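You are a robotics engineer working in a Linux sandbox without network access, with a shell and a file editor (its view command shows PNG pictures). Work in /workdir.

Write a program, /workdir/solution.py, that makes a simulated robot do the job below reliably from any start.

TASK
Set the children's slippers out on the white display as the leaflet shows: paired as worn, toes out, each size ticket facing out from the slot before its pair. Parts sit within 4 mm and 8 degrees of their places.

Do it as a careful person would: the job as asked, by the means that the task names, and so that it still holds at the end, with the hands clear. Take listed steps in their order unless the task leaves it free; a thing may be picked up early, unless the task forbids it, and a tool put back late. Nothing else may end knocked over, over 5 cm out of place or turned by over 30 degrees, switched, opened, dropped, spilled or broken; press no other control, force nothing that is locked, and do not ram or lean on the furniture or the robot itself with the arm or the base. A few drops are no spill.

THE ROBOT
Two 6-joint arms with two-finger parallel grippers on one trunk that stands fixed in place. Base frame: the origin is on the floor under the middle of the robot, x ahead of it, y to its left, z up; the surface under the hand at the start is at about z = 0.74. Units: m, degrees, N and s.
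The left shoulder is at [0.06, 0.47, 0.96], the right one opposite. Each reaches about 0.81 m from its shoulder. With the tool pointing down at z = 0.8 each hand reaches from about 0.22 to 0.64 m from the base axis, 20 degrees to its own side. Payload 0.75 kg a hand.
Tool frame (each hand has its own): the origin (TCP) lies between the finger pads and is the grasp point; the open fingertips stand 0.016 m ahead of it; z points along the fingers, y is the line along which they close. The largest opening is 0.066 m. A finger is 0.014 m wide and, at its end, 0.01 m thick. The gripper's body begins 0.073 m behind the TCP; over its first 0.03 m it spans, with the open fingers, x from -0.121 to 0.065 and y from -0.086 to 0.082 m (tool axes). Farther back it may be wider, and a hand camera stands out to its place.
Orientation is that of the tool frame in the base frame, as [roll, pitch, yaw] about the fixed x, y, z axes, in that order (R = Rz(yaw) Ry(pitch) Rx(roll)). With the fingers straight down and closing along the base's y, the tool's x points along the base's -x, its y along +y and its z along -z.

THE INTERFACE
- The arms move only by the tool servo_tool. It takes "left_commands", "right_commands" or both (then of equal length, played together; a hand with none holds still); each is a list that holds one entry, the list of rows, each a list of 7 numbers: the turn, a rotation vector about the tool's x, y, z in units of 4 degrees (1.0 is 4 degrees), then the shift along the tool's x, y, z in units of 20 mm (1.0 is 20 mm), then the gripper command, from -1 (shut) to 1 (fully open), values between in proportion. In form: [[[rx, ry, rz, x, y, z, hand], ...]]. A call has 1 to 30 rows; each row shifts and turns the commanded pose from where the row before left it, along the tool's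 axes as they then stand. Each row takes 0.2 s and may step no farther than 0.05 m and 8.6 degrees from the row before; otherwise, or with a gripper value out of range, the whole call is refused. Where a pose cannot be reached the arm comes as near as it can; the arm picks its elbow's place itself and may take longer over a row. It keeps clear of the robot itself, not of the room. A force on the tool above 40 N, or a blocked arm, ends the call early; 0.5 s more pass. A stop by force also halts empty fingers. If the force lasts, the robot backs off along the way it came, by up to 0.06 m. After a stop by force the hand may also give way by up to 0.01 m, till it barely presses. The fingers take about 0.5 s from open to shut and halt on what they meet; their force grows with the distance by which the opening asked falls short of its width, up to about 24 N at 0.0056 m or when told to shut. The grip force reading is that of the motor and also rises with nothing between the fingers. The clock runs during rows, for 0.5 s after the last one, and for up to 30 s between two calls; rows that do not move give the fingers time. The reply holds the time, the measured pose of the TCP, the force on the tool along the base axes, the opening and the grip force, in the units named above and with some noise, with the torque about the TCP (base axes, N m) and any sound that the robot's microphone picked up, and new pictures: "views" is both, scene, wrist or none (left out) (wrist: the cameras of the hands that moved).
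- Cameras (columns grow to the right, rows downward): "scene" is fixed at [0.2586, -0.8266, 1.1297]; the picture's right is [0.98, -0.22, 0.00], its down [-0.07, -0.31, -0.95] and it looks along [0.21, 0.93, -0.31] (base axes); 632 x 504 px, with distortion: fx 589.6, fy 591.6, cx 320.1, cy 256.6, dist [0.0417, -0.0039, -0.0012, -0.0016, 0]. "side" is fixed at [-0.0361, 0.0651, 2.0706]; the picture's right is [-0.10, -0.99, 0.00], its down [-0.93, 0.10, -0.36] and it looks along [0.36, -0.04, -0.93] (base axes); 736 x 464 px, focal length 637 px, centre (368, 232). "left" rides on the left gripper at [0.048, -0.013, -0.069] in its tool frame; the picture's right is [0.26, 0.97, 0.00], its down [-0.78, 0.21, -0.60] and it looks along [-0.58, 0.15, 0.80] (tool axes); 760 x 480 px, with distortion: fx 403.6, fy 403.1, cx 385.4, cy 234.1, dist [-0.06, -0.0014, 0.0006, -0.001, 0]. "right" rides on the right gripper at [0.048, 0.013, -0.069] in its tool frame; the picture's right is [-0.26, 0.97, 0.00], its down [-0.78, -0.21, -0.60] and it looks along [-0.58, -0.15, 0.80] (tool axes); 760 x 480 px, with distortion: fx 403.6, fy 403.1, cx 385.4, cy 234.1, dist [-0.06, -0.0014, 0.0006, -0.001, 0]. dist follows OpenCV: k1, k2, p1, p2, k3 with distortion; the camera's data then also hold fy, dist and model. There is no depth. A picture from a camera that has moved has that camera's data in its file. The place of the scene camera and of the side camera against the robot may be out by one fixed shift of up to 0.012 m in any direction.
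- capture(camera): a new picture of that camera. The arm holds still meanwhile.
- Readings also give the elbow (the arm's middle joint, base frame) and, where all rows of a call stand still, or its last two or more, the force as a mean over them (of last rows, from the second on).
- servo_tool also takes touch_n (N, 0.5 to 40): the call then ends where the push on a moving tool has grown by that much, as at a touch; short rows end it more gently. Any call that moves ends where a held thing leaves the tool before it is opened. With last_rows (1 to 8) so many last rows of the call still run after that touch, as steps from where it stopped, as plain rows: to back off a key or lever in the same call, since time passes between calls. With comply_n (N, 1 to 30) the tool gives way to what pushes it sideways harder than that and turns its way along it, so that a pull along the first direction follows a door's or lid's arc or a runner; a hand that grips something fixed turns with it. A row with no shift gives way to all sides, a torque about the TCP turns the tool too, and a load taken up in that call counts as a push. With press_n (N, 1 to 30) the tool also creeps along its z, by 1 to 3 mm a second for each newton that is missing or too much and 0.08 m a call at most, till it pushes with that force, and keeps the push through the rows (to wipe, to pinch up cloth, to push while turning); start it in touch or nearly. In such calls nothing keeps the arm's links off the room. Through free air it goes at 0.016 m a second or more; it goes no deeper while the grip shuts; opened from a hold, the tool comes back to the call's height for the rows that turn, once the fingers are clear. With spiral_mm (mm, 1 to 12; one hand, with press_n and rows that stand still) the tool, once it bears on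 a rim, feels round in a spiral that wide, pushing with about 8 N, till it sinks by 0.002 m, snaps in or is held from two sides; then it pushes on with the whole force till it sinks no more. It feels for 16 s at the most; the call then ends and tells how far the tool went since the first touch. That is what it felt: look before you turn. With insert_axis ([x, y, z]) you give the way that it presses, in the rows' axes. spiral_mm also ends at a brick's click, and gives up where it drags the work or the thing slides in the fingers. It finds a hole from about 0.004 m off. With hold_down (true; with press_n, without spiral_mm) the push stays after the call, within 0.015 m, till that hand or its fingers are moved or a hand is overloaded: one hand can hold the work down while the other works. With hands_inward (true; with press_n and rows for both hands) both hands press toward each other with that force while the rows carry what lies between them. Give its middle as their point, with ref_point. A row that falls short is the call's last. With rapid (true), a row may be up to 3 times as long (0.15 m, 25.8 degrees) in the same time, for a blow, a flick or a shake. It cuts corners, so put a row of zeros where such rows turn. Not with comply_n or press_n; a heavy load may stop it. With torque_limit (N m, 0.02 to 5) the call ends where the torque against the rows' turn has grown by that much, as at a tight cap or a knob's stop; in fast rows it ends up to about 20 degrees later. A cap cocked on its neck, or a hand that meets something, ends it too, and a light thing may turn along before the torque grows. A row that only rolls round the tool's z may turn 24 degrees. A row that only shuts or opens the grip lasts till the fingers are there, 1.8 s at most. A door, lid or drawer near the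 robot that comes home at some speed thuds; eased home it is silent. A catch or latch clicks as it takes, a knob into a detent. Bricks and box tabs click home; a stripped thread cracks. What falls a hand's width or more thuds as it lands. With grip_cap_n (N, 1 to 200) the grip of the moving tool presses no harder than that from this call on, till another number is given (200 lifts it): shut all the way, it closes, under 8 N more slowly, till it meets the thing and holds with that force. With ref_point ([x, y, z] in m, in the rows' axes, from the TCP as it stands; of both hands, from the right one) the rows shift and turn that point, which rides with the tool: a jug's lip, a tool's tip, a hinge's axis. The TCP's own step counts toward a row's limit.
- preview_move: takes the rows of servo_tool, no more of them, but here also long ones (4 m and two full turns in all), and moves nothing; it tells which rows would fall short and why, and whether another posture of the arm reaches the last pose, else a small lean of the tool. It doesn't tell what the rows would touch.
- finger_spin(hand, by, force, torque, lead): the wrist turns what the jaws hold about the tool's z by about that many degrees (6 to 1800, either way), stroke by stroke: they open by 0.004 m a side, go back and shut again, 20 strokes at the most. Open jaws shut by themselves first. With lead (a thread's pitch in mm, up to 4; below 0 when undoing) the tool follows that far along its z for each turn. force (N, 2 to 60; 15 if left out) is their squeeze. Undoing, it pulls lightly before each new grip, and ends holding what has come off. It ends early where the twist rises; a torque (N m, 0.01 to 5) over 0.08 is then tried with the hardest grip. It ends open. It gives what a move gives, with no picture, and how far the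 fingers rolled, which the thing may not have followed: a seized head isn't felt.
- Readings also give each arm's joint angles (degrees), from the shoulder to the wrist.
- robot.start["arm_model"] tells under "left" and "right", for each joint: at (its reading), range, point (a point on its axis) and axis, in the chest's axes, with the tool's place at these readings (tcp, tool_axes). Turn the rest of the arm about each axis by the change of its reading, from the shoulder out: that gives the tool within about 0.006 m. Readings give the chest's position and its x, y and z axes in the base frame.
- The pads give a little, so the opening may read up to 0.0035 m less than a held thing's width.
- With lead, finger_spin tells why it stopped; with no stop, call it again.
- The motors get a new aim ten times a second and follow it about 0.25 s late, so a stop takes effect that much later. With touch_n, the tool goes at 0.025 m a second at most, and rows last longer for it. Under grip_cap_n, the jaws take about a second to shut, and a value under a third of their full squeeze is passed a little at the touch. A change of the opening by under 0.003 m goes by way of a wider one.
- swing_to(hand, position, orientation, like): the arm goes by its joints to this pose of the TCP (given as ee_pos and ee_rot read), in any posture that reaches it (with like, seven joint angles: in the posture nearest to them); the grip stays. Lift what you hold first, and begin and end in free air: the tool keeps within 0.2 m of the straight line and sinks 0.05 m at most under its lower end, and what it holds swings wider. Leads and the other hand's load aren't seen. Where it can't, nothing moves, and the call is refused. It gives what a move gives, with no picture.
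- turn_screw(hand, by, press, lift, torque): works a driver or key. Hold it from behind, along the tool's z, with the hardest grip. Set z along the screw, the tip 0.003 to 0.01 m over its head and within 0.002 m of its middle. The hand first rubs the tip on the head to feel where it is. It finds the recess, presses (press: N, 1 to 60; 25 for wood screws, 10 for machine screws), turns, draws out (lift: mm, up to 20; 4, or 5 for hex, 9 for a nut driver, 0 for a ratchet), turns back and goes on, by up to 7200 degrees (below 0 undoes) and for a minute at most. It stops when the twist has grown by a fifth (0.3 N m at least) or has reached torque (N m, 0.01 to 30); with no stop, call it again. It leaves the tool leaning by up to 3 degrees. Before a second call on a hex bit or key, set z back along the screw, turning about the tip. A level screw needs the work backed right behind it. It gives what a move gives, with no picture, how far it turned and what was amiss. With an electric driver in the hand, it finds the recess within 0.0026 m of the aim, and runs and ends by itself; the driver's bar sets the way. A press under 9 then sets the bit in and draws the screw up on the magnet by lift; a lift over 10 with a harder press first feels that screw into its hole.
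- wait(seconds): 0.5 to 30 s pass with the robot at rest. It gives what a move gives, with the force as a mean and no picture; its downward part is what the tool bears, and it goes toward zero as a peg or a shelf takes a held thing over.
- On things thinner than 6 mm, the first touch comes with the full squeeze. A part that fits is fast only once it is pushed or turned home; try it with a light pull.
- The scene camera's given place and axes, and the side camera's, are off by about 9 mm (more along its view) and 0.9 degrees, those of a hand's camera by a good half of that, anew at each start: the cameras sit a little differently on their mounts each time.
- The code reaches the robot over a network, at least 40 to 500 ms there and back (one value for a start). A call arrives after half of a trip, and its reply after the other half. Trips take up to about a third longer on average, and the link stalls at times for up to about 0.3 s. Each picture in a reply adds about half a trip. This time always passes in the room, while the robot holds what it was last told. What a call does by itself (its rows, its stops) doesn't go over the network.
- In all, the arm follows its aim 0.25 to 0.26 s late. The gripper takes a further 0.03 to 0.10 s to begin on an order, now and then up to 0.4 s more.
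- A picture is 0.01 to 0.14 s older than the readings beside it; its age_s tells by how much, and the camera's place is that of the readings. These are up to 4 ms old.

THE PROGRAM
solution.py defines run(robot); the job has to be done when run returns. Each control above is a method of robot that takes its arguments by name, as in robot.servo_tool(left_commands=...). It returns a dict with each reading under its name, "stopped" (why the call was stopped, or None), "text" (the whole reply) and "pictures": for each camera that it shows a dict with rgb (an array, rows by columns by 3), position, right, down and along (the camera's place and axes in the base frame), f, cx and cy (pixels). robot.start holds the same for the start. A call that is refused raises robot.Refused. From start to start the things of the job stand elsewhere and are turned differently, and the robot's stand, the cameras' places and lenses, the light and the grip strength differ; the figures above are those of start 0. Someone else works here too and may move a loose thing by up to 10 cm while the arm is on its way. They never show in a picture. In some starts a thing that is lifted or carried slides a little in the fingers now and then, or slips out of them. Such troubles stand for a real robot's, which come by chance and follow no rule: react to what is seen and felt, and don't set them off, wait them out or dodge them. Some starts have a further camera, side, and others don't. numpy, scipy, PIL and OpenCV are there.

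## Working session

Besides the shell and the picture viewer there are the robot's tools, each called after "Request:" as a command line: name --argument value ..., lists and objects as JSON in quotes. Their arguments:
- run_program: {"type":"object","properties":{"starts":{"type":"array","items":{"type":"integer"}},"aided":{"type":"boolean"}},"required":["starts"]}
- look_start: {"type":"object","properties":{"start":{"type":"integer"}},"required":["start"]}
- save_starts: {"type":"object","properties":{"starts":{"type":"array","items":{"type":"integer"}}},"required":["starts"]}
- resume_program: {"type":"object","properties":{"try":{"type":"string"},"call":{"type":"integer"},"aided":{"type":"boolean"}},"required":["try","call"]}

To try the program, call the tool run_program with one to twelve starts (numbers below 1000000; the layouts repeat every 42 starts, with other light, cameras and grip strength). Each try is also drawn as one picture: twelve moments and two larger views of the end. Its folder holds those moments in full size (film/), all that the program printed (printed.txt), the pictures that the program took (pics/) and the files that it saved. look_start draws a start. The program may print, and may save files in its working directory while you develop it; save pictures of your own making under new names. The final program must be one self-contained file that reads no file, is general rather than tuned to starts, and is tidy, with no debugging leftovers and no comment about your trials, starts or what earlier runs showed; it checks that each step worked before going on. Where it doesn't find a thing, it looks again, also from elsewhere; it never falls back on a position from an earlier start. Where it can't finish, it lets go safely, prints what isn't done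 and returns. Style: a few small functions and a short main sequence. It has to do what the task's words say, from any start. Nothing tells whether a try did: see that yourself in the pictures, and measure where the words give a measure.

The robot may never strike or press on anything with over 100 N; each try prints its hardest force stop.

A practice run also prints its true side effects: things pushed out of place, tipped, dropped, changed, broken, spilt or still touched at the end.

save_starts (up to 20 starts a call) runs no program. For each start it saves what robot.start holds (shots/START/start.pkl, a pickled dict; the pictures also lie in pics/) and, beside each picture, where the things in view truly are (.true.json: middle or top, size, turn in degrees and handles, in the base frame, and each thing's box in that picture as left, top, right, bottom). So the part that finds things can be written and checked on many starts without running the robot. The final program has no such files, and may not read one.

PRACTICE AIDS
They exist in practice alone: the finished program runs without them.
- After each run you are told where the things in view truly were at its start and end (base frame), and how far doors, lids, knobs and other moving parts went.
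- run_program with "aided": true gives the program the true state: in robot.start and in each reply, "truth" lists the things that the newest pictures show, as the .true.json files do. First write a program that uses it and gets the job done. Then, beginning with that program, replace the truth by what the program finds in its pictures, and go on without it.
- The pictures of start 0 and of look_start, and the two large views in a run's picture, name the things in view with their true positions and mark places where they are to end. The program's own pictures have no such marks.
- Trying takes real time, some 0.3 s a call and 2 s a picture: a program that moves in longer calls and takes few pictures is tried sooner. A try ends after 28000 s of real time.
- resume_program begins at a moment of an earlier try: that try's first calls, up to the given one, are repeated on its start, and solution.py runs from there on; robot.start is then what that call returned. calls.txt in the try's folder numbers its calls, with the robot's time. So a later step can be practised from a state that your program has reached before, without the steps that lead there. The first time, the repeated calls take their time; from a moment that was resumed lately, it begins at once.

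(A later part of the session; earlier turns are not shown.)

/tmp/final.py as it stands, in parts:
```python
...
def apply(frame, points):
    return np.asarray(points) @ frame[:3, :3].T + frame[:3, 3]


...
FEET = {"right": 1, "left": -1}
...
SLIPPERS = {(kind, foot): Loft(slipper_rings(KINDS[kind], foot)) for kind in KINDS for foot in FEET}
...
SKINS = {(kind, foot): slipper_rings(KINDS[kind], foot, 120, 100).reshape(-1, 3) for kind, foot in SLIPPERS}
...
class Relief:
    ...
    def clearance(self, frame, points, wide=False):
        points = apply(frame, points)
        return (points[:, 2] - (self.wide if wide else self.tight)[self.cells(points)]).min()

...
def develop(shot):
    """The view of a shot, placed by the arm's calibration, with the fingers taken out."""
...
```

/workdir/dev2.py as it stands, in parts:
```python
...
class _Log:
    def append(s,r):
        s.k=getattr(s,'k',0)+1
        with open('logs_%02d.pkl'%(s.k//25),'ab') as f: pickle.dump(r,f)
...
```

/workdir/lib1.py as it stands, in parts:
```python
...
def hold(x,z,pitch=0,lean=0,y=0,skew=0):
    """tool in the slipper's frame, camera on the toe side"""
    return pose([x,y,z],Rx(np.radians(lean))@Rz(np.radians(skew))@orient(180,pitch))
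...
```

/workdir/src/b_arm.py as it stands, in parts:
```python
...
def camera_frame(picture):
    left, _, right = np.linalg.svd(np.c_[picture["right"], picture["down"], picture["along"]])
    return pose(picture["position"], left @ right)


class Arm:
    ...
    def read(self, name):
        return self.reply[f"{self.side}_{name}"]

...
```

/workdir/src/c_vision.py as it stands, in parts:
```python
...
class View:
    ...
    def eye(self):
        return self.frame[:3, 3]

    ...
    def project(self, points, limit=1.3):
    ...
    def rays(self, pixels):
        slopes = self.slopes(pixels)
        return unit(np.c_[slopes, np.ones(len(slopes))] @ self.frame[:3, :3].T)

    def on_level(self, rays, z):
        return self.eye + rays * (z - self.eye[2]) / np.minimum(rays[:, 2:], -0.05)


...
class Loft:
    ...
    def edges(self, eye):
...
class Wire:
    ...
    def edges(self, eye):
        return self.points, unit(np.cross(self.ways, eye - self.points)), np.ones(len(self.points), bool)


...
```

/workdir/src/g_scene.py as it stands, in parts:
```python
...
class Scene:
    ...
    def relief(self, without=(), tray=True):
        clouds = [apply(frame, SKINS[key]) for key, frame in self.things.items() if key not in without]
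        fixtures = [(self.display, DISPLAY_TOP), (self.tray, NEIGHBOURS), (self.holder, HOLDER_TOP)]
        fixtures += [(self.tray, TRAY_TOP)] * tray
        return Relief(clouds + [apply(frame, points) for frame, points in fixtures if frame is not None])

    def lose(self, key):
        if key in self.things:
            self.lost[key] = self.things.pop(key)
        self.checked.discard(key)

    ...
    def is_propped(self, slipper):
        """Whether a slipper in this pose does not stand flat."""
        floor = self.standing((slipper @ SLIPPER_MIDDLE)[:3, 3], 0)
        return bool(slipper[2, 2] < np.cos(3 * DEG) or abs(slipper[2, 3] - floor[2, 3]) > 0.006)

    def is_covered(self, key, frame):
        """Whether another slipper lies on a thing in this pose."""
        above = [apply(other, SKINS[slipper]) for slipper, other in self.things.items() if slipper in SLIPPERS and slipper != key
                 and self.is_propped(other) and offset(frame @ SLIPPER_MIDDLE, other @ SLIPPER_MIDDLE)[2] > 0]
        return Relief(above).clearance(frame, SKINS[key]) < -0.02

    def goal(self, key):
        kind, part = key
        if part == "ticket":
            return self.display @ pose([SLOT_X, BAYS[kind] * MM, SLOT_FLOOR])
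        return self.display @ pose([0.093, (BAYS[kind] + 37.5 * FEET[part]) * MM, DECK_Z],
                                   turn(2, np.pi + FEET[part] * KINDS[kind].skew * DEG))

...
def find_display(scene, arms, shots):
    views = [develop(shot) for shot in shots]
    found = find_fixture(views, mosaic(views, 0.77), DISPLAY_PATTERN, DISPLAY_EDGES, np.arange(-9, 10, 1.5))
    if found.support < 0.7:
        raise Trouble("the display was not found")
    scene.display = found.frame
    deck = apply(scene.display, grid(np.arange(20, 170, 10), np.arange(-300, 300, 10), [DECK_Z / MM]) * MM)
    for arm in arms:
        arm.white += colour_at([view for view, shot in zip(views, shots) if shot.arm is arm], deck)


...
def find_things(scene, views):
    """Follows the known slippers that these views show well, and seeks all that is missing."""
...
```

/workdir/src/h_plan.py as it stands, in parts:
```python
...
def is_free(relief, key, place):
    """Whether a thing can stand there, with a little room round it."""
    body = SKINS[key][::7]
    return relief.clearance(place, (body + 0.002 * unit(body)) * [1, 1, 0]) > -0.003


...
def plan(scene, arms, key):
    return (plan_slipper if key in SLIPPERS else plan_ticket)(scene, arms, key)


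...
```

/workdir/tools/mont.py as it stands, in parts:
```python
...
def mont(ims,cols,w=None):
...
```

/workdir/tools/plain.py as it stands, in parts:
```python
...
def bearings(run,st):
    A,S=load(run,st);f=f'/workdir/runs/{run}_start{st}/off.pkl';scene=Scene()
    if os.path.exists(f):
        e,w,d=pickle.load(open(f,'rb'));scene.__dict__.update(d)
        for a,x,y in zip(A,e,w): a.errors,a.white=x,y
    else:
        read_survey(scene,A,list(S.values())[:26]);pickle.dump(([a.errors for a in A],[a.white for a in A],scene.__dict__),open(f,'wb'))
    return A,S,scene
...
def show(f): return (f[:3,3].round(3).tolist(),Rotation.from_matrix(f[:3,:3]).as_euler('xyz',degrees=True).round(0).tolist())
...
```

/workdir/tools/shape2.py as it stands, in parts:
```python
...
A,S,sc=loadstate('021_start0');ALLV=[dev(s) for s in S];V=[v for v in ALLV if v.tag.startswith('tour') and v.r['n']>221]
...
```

```bash
cd /workdir; cat > /tmp/e1.py <<'E'
exec(open('/workdir/tools/plain.py').read())
t=time.time();A,S,sc=bearings('044',84);print(time.time()-t)
T={int(l.split()[0]):float(l.split()[1]) for l in open('/workdir/runs/044_start84/calls.txt') if l[0].isdigit()}
for n,s in S.items():
    if 100<n<520:
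        v=develop(s);c=v.on_level(v.rays(np.array([[380,240.]])),.77)[0];print(n,T.get(n),s.arm.side[0],v.eye.round(2),c.round(2))
E
python3 /tmp/e1.py
```

```text
45.83203935623169
103 246.5 r [ 0.42 -0.06  1.04] [ 0.41 -0.1   0.77]
106 251.0 r [ 0.46 -0.02  1.02] [ 0.59 -0.01  0.77]
111 272.5 l [0.39 0.05 0.98] [0.36 0.05 0.77]
114 275.8 l [0.3  0.03 0.88] [0.49 0.07 0.77]
130 319.2 l [0.6  0.12 1.01] [0.59 0.15 0.77]
133 322.5 l [0.61 0.12 1.01] [0.58 0.14 0.77]
138 333.3 r [ 0.39 -0.24  0.97] [ 0.43 -0.25  0.77]
140 335.8 r [ 0.44 -0.25  0.89] [ 0.31 -0.21  0.77]
160 374.6 l [0.39 0.03 0.98] [0.36 0.03 0.77]
162 376.2 l [0.31 0.02 0.89] [0.45 0.05 0.77]
179 408.9 l [0.6  0.19 1.  ] [0.59 0.23 0.77]
183 417.7 l [0.61 0.19 1.01] [0.58 0.22 0.77]
186 422.4 l [0.61 0.12 1.01] [0.58 0.14 0.77]
189 426.9 l [0.6  0.11 1.01] [0.59 0.15 0.77]
192 433.1 l [ 0.38 -0.05  0.98] [ 0.39 -0.02  0.77]
196 438.3 l [ 0.44 -0.02  0.9 ] [ 0.35 -0.06  0.77]
217 475.8 l [0.6  0.27 1.  ] [0.61 0.31 0.77]
220 480.3 l [0.6  0.27 1.01] [0.58 0.3  0.77]
224 492.1 l [0.61 0.19 1.01] [0.58 0.21 0.77]
227 500.4 l [0.6  0.19 1.  ] [0.6  0.23 0.77]
230 504.8 l [0.38 0.25 0.98] [0.41 0.24 0.77]
232 510.1 l [0.33 0.23 0.9 ] [0.43 0.26 0.77]
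250 558.3 l [0.6  0.35 1.  ] [0.6  0.38 0.77]
253 563.1 l [0.61 0.35 1.01] [0.57 0.37 0.77]
256 568.0 l [0.61 0.27 1.01] [0.58 0.29 0.77]
259 574.4 l [0.6  0.27 1.01] [0.59 0.31 0.77]
263 579.3 l [0.38 0.34 0.98] [0.41 0.34 0.77]
265 586.9 l [0.43 0.36 0.91] [0.33 0.33 0.77]
276 613.1 l [0.35 0.28 1.04] [0.37 0.24 0.77]
280 618.2 l [0.43 0.28 1.04] [0.47 0.26 0.77]
283 621.6 l [0.43 0.35 1.04] [0.46 0.37 0.77]
286 625.9 l [0.35 0.35 1.04] [0.37 0.39 0.77]
291 637.0 r [ 0.39 -0.14  0.97] [ 0.42 -0.15  0.77]
293 640.3 r [ 0.35 -0.13  0.9 ] [ 0.45 -0.16  0.77]
310 685.0 l [ 0.39 -0.02  0.98] [ 0.36 -0.01  0.77]
313 688.6 l [ 0.29 -0.01  0.85] [0.64 0.04 0.77]
332 730.9 l [0.6  0.11 1.  ] [0.58 0.15 0.77]
335 735.7 l [0.57 0.14 1.  ] [0.61 0.15 0.77]
338 743.9 l [0.57 0.06 1.  ] [0.6  0.07 0.77]
342 753.3 l [0.58 0.06 1.  ] [0.58 0.06 0.77]
345 758.6 l [0.38 0.15 0.98] [0.41 0.15 0.77]
347 760.6 l [0.43 0.16 0.91] [0.32 0.13 0.77]
364 794.6 r [0.38 0.06 0.97] [0.35 0.07 0.77]
366 798.6 r [0.33 0.06 0.89] [0.53 0.04 0.77]
384 829.9 r [ 0.6  -0.12  0.99] [ 0.58 -0.15  0.77]
387 837.3 r [ 0.58 -0.14  0.99] [ 0.61 -0.16  0.77]
390 843.6 r [ 0.39 -0.34  0.97] [ 0.42 -0.34  0.77]
393 847.3 r [ 0.35 -0.34  0.9 ] [ 0.49 -0.36  0.77]
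409 891.6 r [ 0.6  -0.12  0.99] [ 0.57 -0.11  0.77]
412 895.4 r [ 0.57 -0.14  0.99] [ 0.58 -0.09  0.77]
416 903.8 r [ 0.6  -0.2   0.99] [ 0.57 -0.19  0.77]
419 910.2 r [ 0.6  -0.19  0.99] [ 0.58 -0.17  0.77]
422 913.7 r [ 0.48 -0.33  0.92] [ 0.56 -0.34  0.77]
425 917.7 r [ 0.43 -0.33  0.89] [ 0.57 -0.34  0.77]
427 921.4 r [ 0.46 -0.32  0.89] [ 0.69 -0.37  0.77]
437 945.5 r [ 0.42 -0.    0.88] [ 0.57 -0.04  0.77]
443 954.9 r [ 0.42 -0.    0.84] [ 0.51 -0.02  0.77]
450 963.2 l [ 0.42 -0.02  0.93] [ 0.45 -0.02  0.77]
453 969.0 l [ 0.37 -0.02  0.9 ] [ 0.46 -0.    0.77]
457 977.8 l [ 0.39 -0.03  0.87] [0.66 0.02 0.77]
468 992.6 l [0.41 0.14 0.85] [0.75 0.2  0.77]
476 1001.6 l [0.41 0.15 0.8 ] [0.55 0.17 0.77]
482 1011.9 l [0.44 0.16 0.93] [0.52 0.16 0.77]
485 1016.0 l [0.39 0.16 0.9 ] [0.53 0.16 0.77]
490 1027.1 r [ 0.51 -0.33  0.92] [ 0.6  -0.34  0.77]
493 1031.9 r [ 0.47 -0.33  0.89] [ 0.61 -0.34  0.77]
495 1035.2 r [ 0.5  -0.32  0.89] [ 0.72 -0.36  0.77]
507 1056.1 r [ 0.45 -0.15  0.88] [ 0.65 -0.19  0.77]
518 1085.1 r [ 0.44 -0.14  0.84] [ 0.58 -0.17  0.77]
```

```bash
cd /workdir; cat > /tmp/e2.py <<'E'
exec(open('/workdir/tools/plain.py').read())
sys.path.insert(0,'/workdir/tools');from mont import mont
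A,S,sc=bearings('044',84)
for k in [(a,b) for a in ('pink','purple') for b in FEET]: sc.things[k]=sc.goal(k)
key=('black','left');sc.lose(key)
V=[develop(S[n]) for n in (276,280,283,286)]
t=time.time();find_things(sc,V);print(time.time()-t)
for k,f in sc.things.items(): print(k,show(f),k in SLIPPERS and sc.is_propped(f),sc.is_covered(k,f))
pickle.dump(sc.__dict__,open('/workdir/sc84.pkl','wb'))
ims=[]
for v in V:
    im=(255*(v.rgb[...,::-1]/255.)**.65).astype(np.uint8).copy()
    for k in SLIPPERS:
        if k in sc.things:
            f=sc.things[k];p,_,_=SLIPPERS[k].edges(apply(inv(f),v.eye))
            for u in v.project(apply(f,p)): cv2.circle(im,tuple(int(x) for x in u),0,(0,0,255) if k==key else (0,255,255),-1)
    ims.append(im)
cv2.imwrite('/workdir/v/r44a.png',mont(ims,2,1520))
E
python3 /tmp/e2.py
```

```text
14.258265972137451
('pink', 'right') ([0.599, 0.355, 0.767], [0.0, 0.0, 178.0]) False False
('purple', 'right') ([0.601, 0.197, 0.768], [0.0, 0.0, 178.0]) False False
('black', 'right') ([0.386, -0.143, 0.743], [0.0, -0.0, 179.0]) False False
('grey', 'right') ([0.383, 0.149, 0.743], [-0.0, 0.0, 0.0]) False False
('pink', 'left') ([0.601, 0.279, 0.767], [0.0, 0.0, -175.0]) False False
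('purple', 'left') ([0.602, 0.122, 0.768], [0.0, 0.0, -177.0]) False False
('grey', 'left') ([0.389, -0.336, 0.744], [0.0, -0.0, -178.0]) False False
('purple', 'ticket') ([0.527, -0.333, 0.746], [-0.0, -0.0, 1.0]) False False
('grey', 'ticket') ([0.563, -0.333, 0.746], [-0.0, -0.0, 1.0]) False False
('pink', 'ticket') ([0.599, -0.332, 0.746], [-0.0, -0.0, 1.0]) False False
('black', 'ticket') ([0.635, -0.331, 0.746], [-0.0, -0.0, 1.0]) False False
('black', 'left') ([0.427, 0.28, 0.746], [-6.0, -20.0, 52.0]) True True
```

View /workdir/v/r44a.png

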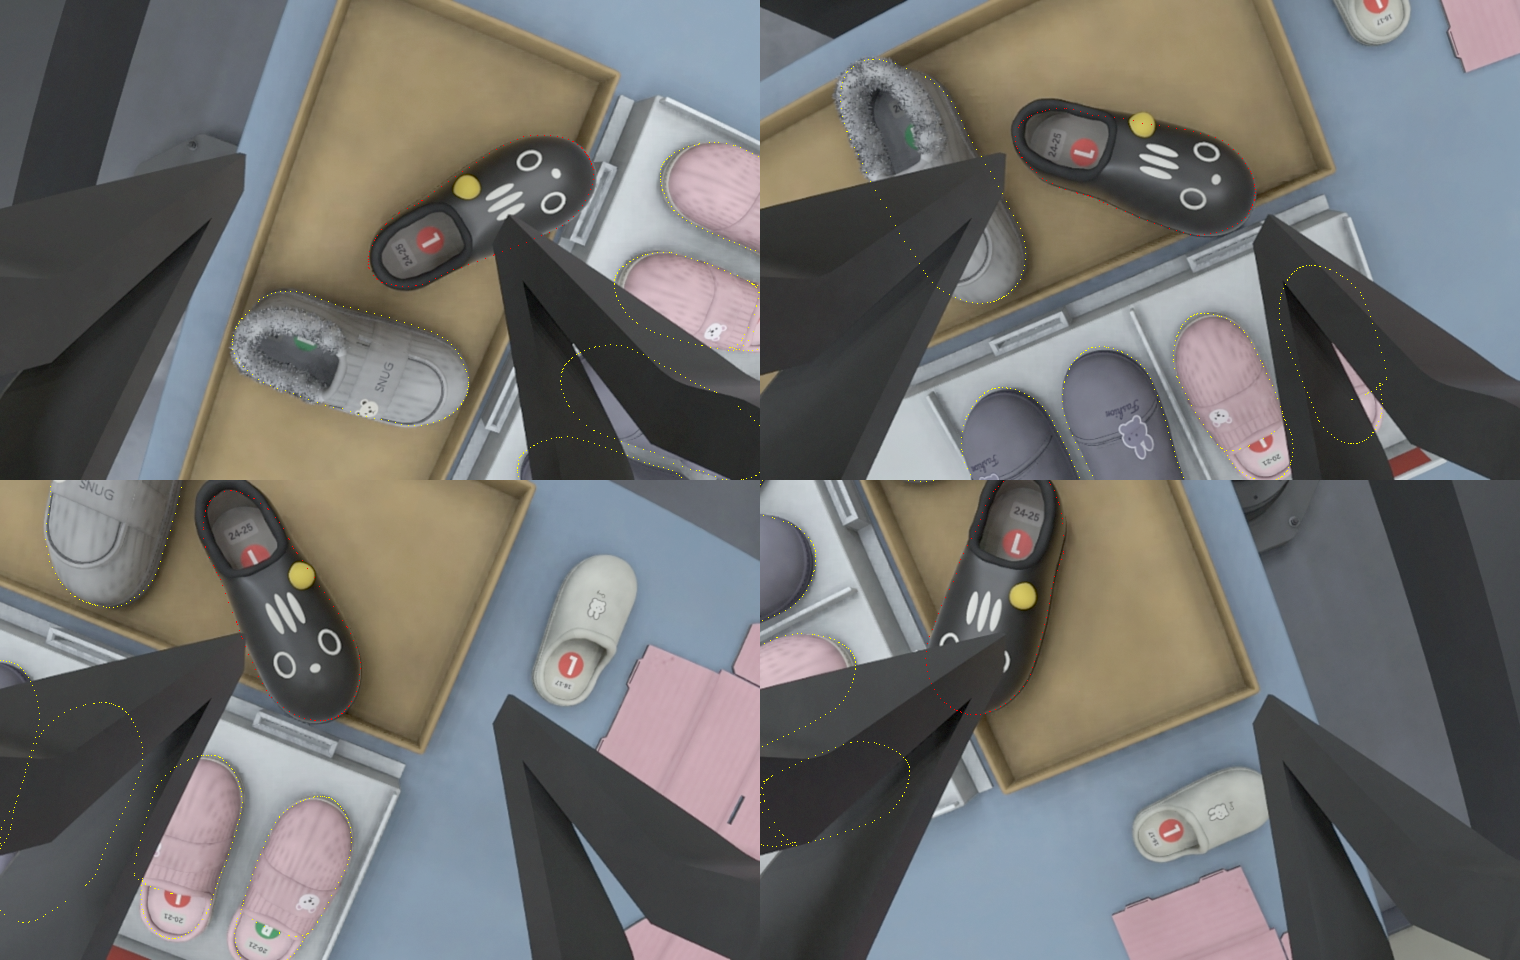

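```bash
cd /workdir; cat > /tmp/e3.py <<'E'
exec(open('/workdir/tools/plain.py').read())
t=time.time();A,S,sc=bearings('044',133);print(time.time()-t)
T={int(l.split()[0]):float(l.split()[1]) for l in open('/workdir/runs/044_start133/calls.txt') if l[0].isdigit()}
last=0;row=[]
for n,s in S.items():
    if n>280:
        e=camera_frame(s.picture)[:3,3];row.append('%d/%d%s(%.2f %.2f %.2f)'%(n,T.get(n,0),s.arm.side[0],*e))
print(' '.join(row))
E
python3 /tmp/e3.py
```

```text
42.370928049087524
281/586l(0.51 0.35 0.85) 294/610l(0.56 0.08 1.03) 297/614l(0.60 0.10 1.03) 300/617l(0.64 0.16 1.03) 303/621l(0.56 0.16 1.03) 307/647l(0.58 0.10 1.04) 310/650l(0.62 0.18 1.01) 313/659l(0.53 0.11 0.91) 331/695l(0.43 0.38 0.98) 334/702l(0.39 0.34 1.03) 337/705l(0.47 0.34 1.03) 340/708l(0.47 0.42 1.03) 344/713l(0.39 0.42 1.04) 347/736l(0.43 0.36 0.98) 349/742l(0.39 0.36 0.91) 364/775l(0.43 0.39 0.98) 366/780l(0.52 0.35 0.85) 379/805l(0.57 0.03 1.03) 382/808l(0.61 0.06 1.02) 385/811l(0.61 0.14 1.03) 388/819l(0.57 0.11 1.04) 392/823l(0.43 0.21 0.98) 394/830l(0.46 0.22 0.91) 412/856r(0.44 0.07 0.98) 415/859r(0.35 0.06 0.87) 435/892r(0.64 -0.10 1.01) 438/896r(0.61 -0.12 1.00) 441/900r(0.43 -0.28 0.98) 443/937r(0.35 -0.27 0.88) 467/993r(0.64 -0.10 1.01) 470/997r(0.61 -0.12 1.00) 473/1000r(0.67 -0.16 1.01) 476/1028r(0.63 -0.17 1.01) 479/1037r(0.40 -0.13 1.04) 482/1040r(0.48 -0.13 1.05) 485/1043r(0.48 -0.05 1.04) 488/1047r(0.40 -0.05 1.04) 494/1076l(0.59 0.12 1.00) 497/1080l(0.55 0.09 1.03) 500/1083l(0.59 0.12 1.02) 503/1111l(0.62 0.17 1.03) 506/1120l(0.58 0.14 1.03) 509/1123l(0.66 0.25 1.00) 515/1130r(0.38 -0.13 1.03) 518/1149r(0.47 -0.14 1.03) 521/1152r(0.47 -0.06 1.03) 524/1156r(0.39 -0.06 1.03) 530/1188l(0.56 0.07 1.03) 533/1192l(0.61 0.09 1.03) 536/1196l(0.64 0.15 1.03) 539/1199l(0.56 0.15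 1.03) 543/1232r(0.38 -0.13 1.03) 546/1238r(0.47 -0.14 1.03) 549/1241r(0.47 -0.06 1.04) 552/1244r(0.40 -0.06 1.04) 558/1263l(0.56 0.07 1.04) 561/1267l(0.60 0.09 1.03) 564/1270l(0.64 0.15 1.03) 567/1275l(0.56 0.15 1.03) 570/1303l(0.49 -0.00 1.03) 573/1306l(0.59 0.06 1.02) 576/1310l(0.66 0.22 1.03) 579/1313l(0.49 0.22 1.03) 584/1347r(0.38 -0.13 1.04) 587/1350r(0.47 -0.14 1.03) 590/1353r(0.47 -0.06 1.03) 593/1357r(0.39 -0.06 1.03) 598/1384l(0.56 0.07 1.04) 601/1388l(0.60 0.09 1.03) 604/1392l(0.64 0.15 1.03) 608/1417l(0.56 0.15 1.03) 611/1426l(0.49 -0.00 1.03) 614/1429l(0.59 0.06 1.02) 617/1432l(0.66 0.22 1.03) 620/1436l(0.50 0.22 1.04) 624/1461r(0.38 -0.13 1.03) 627/1465r(0.47 -0.14 1.03) 630/1469r(0.47 -0.06 1.04) 634/1472r(0.40 -0.06 1.04) 639/1510l(0.56 0.07 1.04) 642/1514l(0.61 0.09 1.03) 645/1517l(0.64 0.15 1.03) 648/1521l(0.56 0.15 1.03) 653/1546r(0.38 -0.13 1.03) 656/1552r(0.47 -0.14 1.03) 659/1555r(0.47 -0.06 1.03) 662/1558r(0.40 -0.06 1.04) 667/1570l(0.56 0.06 1.04) 670/1573l(0.60 0.09 1.03) 673/1578l(0.64 0.15 1.03) 676/1593l(0.56 0.14 1.03) 681/1599r(0.38 -0.13 1.04) 684/1612r(0.47 -0.14 1.03) 687/1615r(0.47 -0.06 1.04) 690/1619r(0.40 -0.06 1.03) 695/1627l(0.56 0.06 1.04) 698/1632l(0.61 0.09 1.03) 701/1635l(0.65 0.15 1.03) 704/1638l(0.56 0.14 1.03) 709/1646r(0.52 -0.28 0.94) 712/1650r(0.47 -0.27 0.90) 714/1654r(0.50 -0.25 0.87) 723/1678r(0.44 0.01 0.86) 728/1685r(0.44 0.01 0.82) 735/1699l(0.46 0.00 0.92) 738/1702l(0.41 0.00 0.90) 741/1705l(0.44 -0.01 0.88) 753/1721l(0.47 0.19 0.86) 764/1739l(0.47 0.19 0.82) 770/1745l(0.50 0.20 0.93) 773/1748l(0.45 0.20 0.90) 778/1760r(0.56 -0.30 0.93) 781/1763r(0.51 -0.28 0.90) 783/1765r(0.55 -0.26 0.90) 792/1789r(0.49 -0.10 0.89) 803/1811r(0.49 -0.10 0.85) 810/1824r(0.48 -0.11 0.92) 813/1827r(0.45 -0.11 0.91) 816/1830r(0.59 -0.29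 0.94) 819/1836r(0.54 -0.29 0.90) 821/1840r(0.56 -0.27 0.87) 836/1859r(0.44 0.01 0.86) 845/1874r(0.44 0.01 0.82) 852/1881l(0.46 0.00 0.92) 855/1885l(0.41 0.00 0.90) 859/1891l(0.44 -0.01 0.88) 869/1914l(0.44 0.23 0.86) 877/1934l(0.44 0.23 0.82) 882/1942l(0.46 0.24 0.93) 885/1949l(0.41 0.24 0.90) 888/1954l(0.46 0.23 0.93) 891/1959l(0.41 0.23 0.90) 893/1961l(0.46 0.22 0.90) 902/1988l(0.48 0.35 0.88) 913/2010l(0.48 0.35 0.83) 919/2020l(0.50 0.36 0.93) 922/2025l(0.45 0.36 0.90) 926/2029l(0.50 0.20 0.93) 929/2036l(0.45 0.21 0.90) 934/2050r(0.63 -0.31 0.93) 938/2054r(0.57 -0.29 0.90) 940/2057r(0.61 -0.27 0.88) 949/2092r(0.44 -0.01 0.88) 958/2107r(0.45 -0.01 0.84) 965/2126l(0.46 -0.02 0.92) 968/2131l(0.41 -0.02 0.90) 972/2135l(0.44 -0.03 0.87) 981/2155l(0.47 0.03 0.85) 989/2165l(0.47 0.04 0.81) 997/2181l(0.34 0.11 0.96) 1000/2185l(0.36 0.05 0.96) 1003/2197l(0.36 0.04 0.95) 1006/2201l(0.35 -0.02 0.95) 1010/2210r(0.36 0.03 0.91) 1014/2221r(0.30 0.05 0.89) 1016/2223r(0.41 0.02 0.90) 1030/2247r(0.45 -0.20 0.89) 1039/2265r(0.37 -0.19 0.91) 1042/2269r(0.32 -0.19 0.88) 1044/2272r(0.41 -0.19 0.90) 1056/2300r(0.42 -0.18 0.83) 1061/2310r(0.43 -0.18 0.78) 1066/2314r(0.46 -0.19 0.93) 1069/2318r(0.41 -0.19 0.90) 1071/2321r(0.57 -0.21 0.91) 1082/2342r(0.48 -0.18 0.91) 1087/2346r(0.48 -0.18 0.87) 1092/2372r(0.46 -0.19 0.93) 1095/2376r(0.41 -0.19 0.90) 1098/2385r(0.46 -0.19 0.93) 1101/2391r(0.41 -0.19 0.90) 1103/2394r(0.43 -0.18 0.85) 1112/2409r(0.40 -0.18 0.89) 1121/2419r(0.37 -0.19 0.91) 1124/2428r(0.32 -0.19 0.88) 1126/2434r(0.45 -0.20 0.91) 1140/2477r(0.43 0.01 0.82) 1152/2501r(0.43 0.01 0.78) 1159/2518l(0.46 0.00 0.92) 1162/2522l(0.41 0.01 0.90) 1165/2525l(0.44 -0.01 0.88) 1174/2545l(0.47 0.04 0.86) 1184/2561l(0.48 0.04 0.82) 1193/2578l(0.35 0.11 0.95) 1196/2584l(0.37 0.05 0.96) 1199/2592l(0.37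 0.05 0.95) 1202/2595l(0.35 -0.01 0.95) 1207/2603r(0.36 0.04 0.91) 1211/2607r(0.30 0.05 0.88) 1213/2613r(0.42 0.02 0.90) 1227/2650r(0.42 -0.18 0.83) 1233/2668r(0.43 -0.19 0.78) 1238/2673r(0.46 -0.19 0.93) 1241/2676r(0.41 -0.19 0.90) 1243/2680r(0.57 -0.21 0.91) 1255/2698r(0.48 -0.18 0.91) 1260/2703r(0.49 -0.18 0.87) 1265/2710r(0.46 -0.19 0.93) 1268/2713r(0.41 -0.19 0.90) 1270/2715r(0.44 -0.18 0.88) 1282/2730r(0.44 -0.01 0.87) 1287/2735r(0.45 -0.01 0.83) 1294/2743l(0.46 -0.02 0.92) 1297/2747l(0.42 -0.01 0.89) 1300/2751l(0.44 -0.03 0.87) 1313/2775l(0.47 0.04 0.85) 1320/2795l(0.47 0.04 0.80) 1329/2805l(0.46 0.04 0.80) 1337/2821l(0.47 0.04 0.82) 1348/2841l(0.47 0.04 0.82) 1360/2858l(0.47 0.04 0.83) 1366/2871l(0.47 0.04 0.82) 1375/2895l(0.35 0.11 0.95) 1378/2898l(0.37 0.05 0.95) 1381/2902l(0.37 0.04 0.95) 1384/2907l(0.35 -0.01 0.95) 1387/2910l(0.39 0.05 0.91) 1390/2914l(0.34 0.05 0.88) 1392/2917l(0.39 0.04 0.87) 1407/2959l(0.42 0.38 0.86) 1416/3003l(0.38 0.31 0.91) 1419/3008l(0.32 0.31 0.88) 1421/3017l(0.42 0.31 0.90) 1433/3051l(0.42 0.05 0.82) 1438/3058l(0.43 0.05 0.77) 1446/3096r(0.51 -0.13 0.93) 1449/3100r(0.51 -0.13 0.93) 1453/3106r(0.39 -0.13 1.03) 1456/3115r(0.47 -0.14 1.03) 1459/3118r(0.47 -0.06 1.03) 1462/3122r(0.40 -0.06 1.03) 1467/3145l(0.56 0.07 1.04) 1470/3149l(0.61 0.09 1.03) 1473/3156l(0.65 0.15 1.03) 1476/3159l(0.56 0.15 1.04) 1479/3163l(0.56 0.06 1.04) 1482/3181l(0.54 0.09 1.03) 1484/3186l(0.58 0.16 0.90) 1501/3211l(0.44 0.38 0.98) 1504/3215l(0.40 0.33 1.03) 1507/3227l(0.48 0.34 1.03) 1510/3230l(0.48 0.42 1.03) 1513/3237l(0.40 0.42 1.04) 1516/3241l(0.44 0.35 0.97) 1519/3248l(0.44 0.35 0.97) 1521/3250l(0.38 0.34 0.90) 1535/3269l(0.44 -0.00 0.98) 1537/3272l(0.35 0.04 0.85) 1553/3295l(0.43 -0.09 0.98) 1555/3303l(0.34 -0.08 0.85) 1567/3318l(0.54 0.05 1.03) 1570/3323l(0.58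 0.07 1.02) 1573/3335l(0.62 0.12 1.03) 1576/3339l(0.57 0.09 1.04) 1579/3348l(0.54 -0.00 1.01) 1582/3359l(0.51 0.03 1.01) 1584/3361l(0.43 -0.02 0.84) 1600/3384l(0.47 0.06 0.93) 1603/3388l(0.42 0.06 0.90) 1605/3391l(0.46 0.05 0.89) 1614/3404l(0.48 0.04 0.87) 1621/3422l(0.48 0.04 0.83) 1627/3431l(0.66 0.17 1.00) 1630/3435l(0.62 0.19 1.00) 1633/3440l(0.63 0.10 1.00) 1636/3444l(0.60 0.13 0.99) 1639/3456l(0.60 0.06 0.99) 1642/3459l(0.60 0.06 0.99) 1646/3466r(0.63 -0.10 1.00) 1649/3470r(0.57 -0.15 0.97) 1654/3483l(0.50 0.05 0.93) 1657/3493l(0.47 0.05 0.91) 1660/3505l(0.66 0.40 1.00) 1663/3508l(0.66 0.40 1.00) 1667/3520l(0.66 0.33 1.00) 1670/0l(0.66 0.33 1.00) 1673/0l(0.66 0.25 1.00) 1676/0l(0.62 0.26 0.99) 1679/0l(0.66 0.17 1.00) 1682/0l(0.59 0.20 0.98) 1685/0l(0.63 0.11 1.00) 1688/0l(0.57 0.15 0.97) 1691/0l(0.60 0.06 0.99) 1696/0r(0.61 -0.05 0.99) 1699/0r(0.63 -0.11 0.99) 1702/0r(0.57 -0.15 0.97) 1705/0r(0.63 -0.18 1.00) 1708/0r(0.59 -0.20 0.98) 1712/0l(0.50 0.36 0.93) 1715/0l(0.45 0.36 0.90) 1718/0l(0.50 0.20 0.93) 1721/0l(0.45 0.20 0.90) 1725/0l(0.50 0.05 0.93) 1728/0l(0.48 0.05 0.91) 1734/0r(0.50 -0.13 0.93) 1737/0r(0.48 -0.13 0.91)
```

View /workdir/runs/044_start133/film.png

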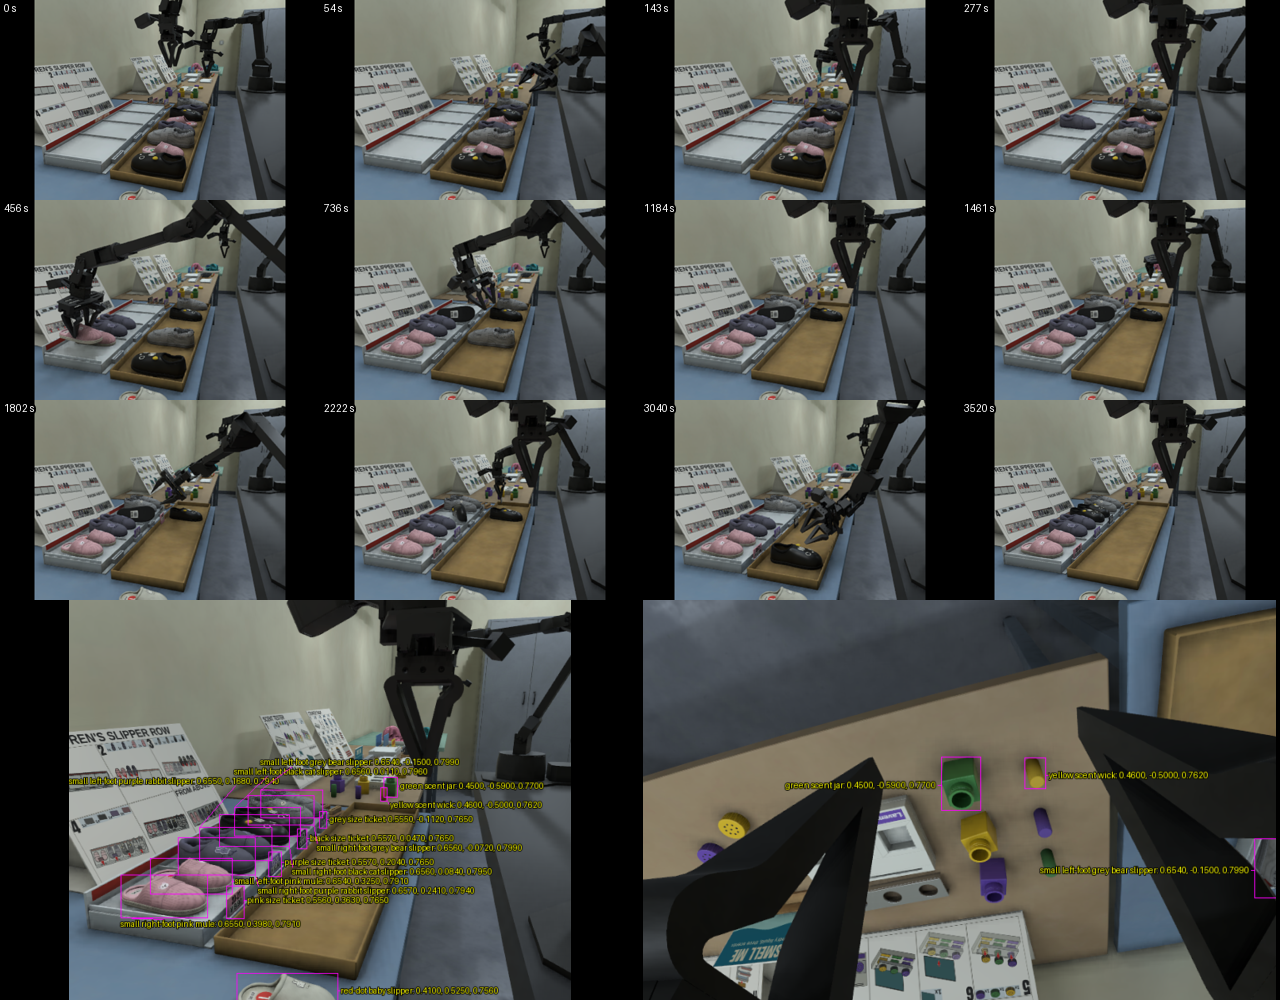

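```bash
cd /workdir; head -c 600 drops.json; echo; cat > /tmp/e4.py <<'E'
exec(open('/workdir/tools/plain.py').read())
sys.path.insert(0,'/workdir/tools');from mont import mont
import copy
A,S,sc0=bearings('044',133)
key=('black','left');ims=[];out=[]
for ns in eval(sys.argv[1]):
    sc=copy.deepcopy(sc0)
    for k in [(a,b) for a in ('pink','purple','grey')[:2+(ns[0]>470)] for b in FEET]: sc.things[k]=sc.goal(k)
    sc.lose(key)
    V=[develop(S[n]) for n in ns]
    t=time.time();find_things(sc,V)
    if key not in sc.things: print(ns,'not found');continue
    f=sc.things[key];print(ns,round(time.time()-t),show(f),'clear',round(sc.relief([key]).clearance(f,SKINS[key]),4),sc.is_covered(key,f),len(sc.things))
    c,legs=plan(sc,A,key);print('  plan',c,[(l.arm.side,show(l.hold.frame)[1],show(l.place)) for l in legs],'goal free',is_free(sc.relief([key]),key,sc.goal(key)),flush=True)
    pickle.dump(sc.__dict__,open(f'/workdir/bench/sc133_{ns[0]}.pkl','wb'))
    for v in V[:2]:
        im=(255*(v.rgb[...,::-1]/255.)**.65).astype(np.uint8).copy()
        p,_,_=SLIPPERS[key].edges(apply(inv(f),v.eye))
        for u in v.project(apply(f,p)): cv2.circle(im,tuple(int(x) for x in u),0,(0,0,255),-1)
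        ims.append(im)
cv2.imwrite(f'/workdir/v/{sys.argv[2]}.png',mont(ims,2,1520))
E
python3 /tmp/e4.py "[(294,297,300,303),(379,382,385,388)]" r44b > /tmp/o1.txt & python3 /tmp/e4.py "[(530,533,536,539),(639,642,645,648)]" r44c > /tmp/o2.txt; wait; cat /tmp/o1.txt /tmp/o2.txt
```

```text
[["lift",0.06,-5],["tray",[0.06,-0.1,0.07],-15,10],["disp",[-0.012,0.02,0.06],-10],["lift",0.05,8]]

(294, 297, 300, 303) 16 ([0.614, 0.076, 0.801], [98.0, -2.0, 174.0]) clear -0.0003 False 12
  plan 26.809365112306796 [('left', [90.0, 0.0, -20.0], ([0.431, 0.376, 0.761], [40.0, -0.0, 180.0])), ('left', [-174.0, 0.0, 0.0], ([0.431, 0.346, 0.761], [-40.0, -0.0, 180.0])), ('left', [-142.0, 35.0, 24.0], ([0.656, 0.01, 0.769], [0.0, 0.0, -178.0]))] goal free True
(379, 382, 385, 388) 16 ([0.604, 0.106, 0.807], [-112.0, -2.0, -159.0]) clear 0.0002 False 12
  plan inf [] goal free True
(530, 533, 536, 539) 16 ([0.604, 0.106, 0.808], [-113.0, -1.0, -159.0]) clear 0.0007 False 12
  plan inf [] goal free True
(639, 642, 645, 648) 15 ([0.604, 0.106, 0.807], [-114.0, -1.0, -159.0]) clear -0.0 False 12
  plan inf [] goal free True
```

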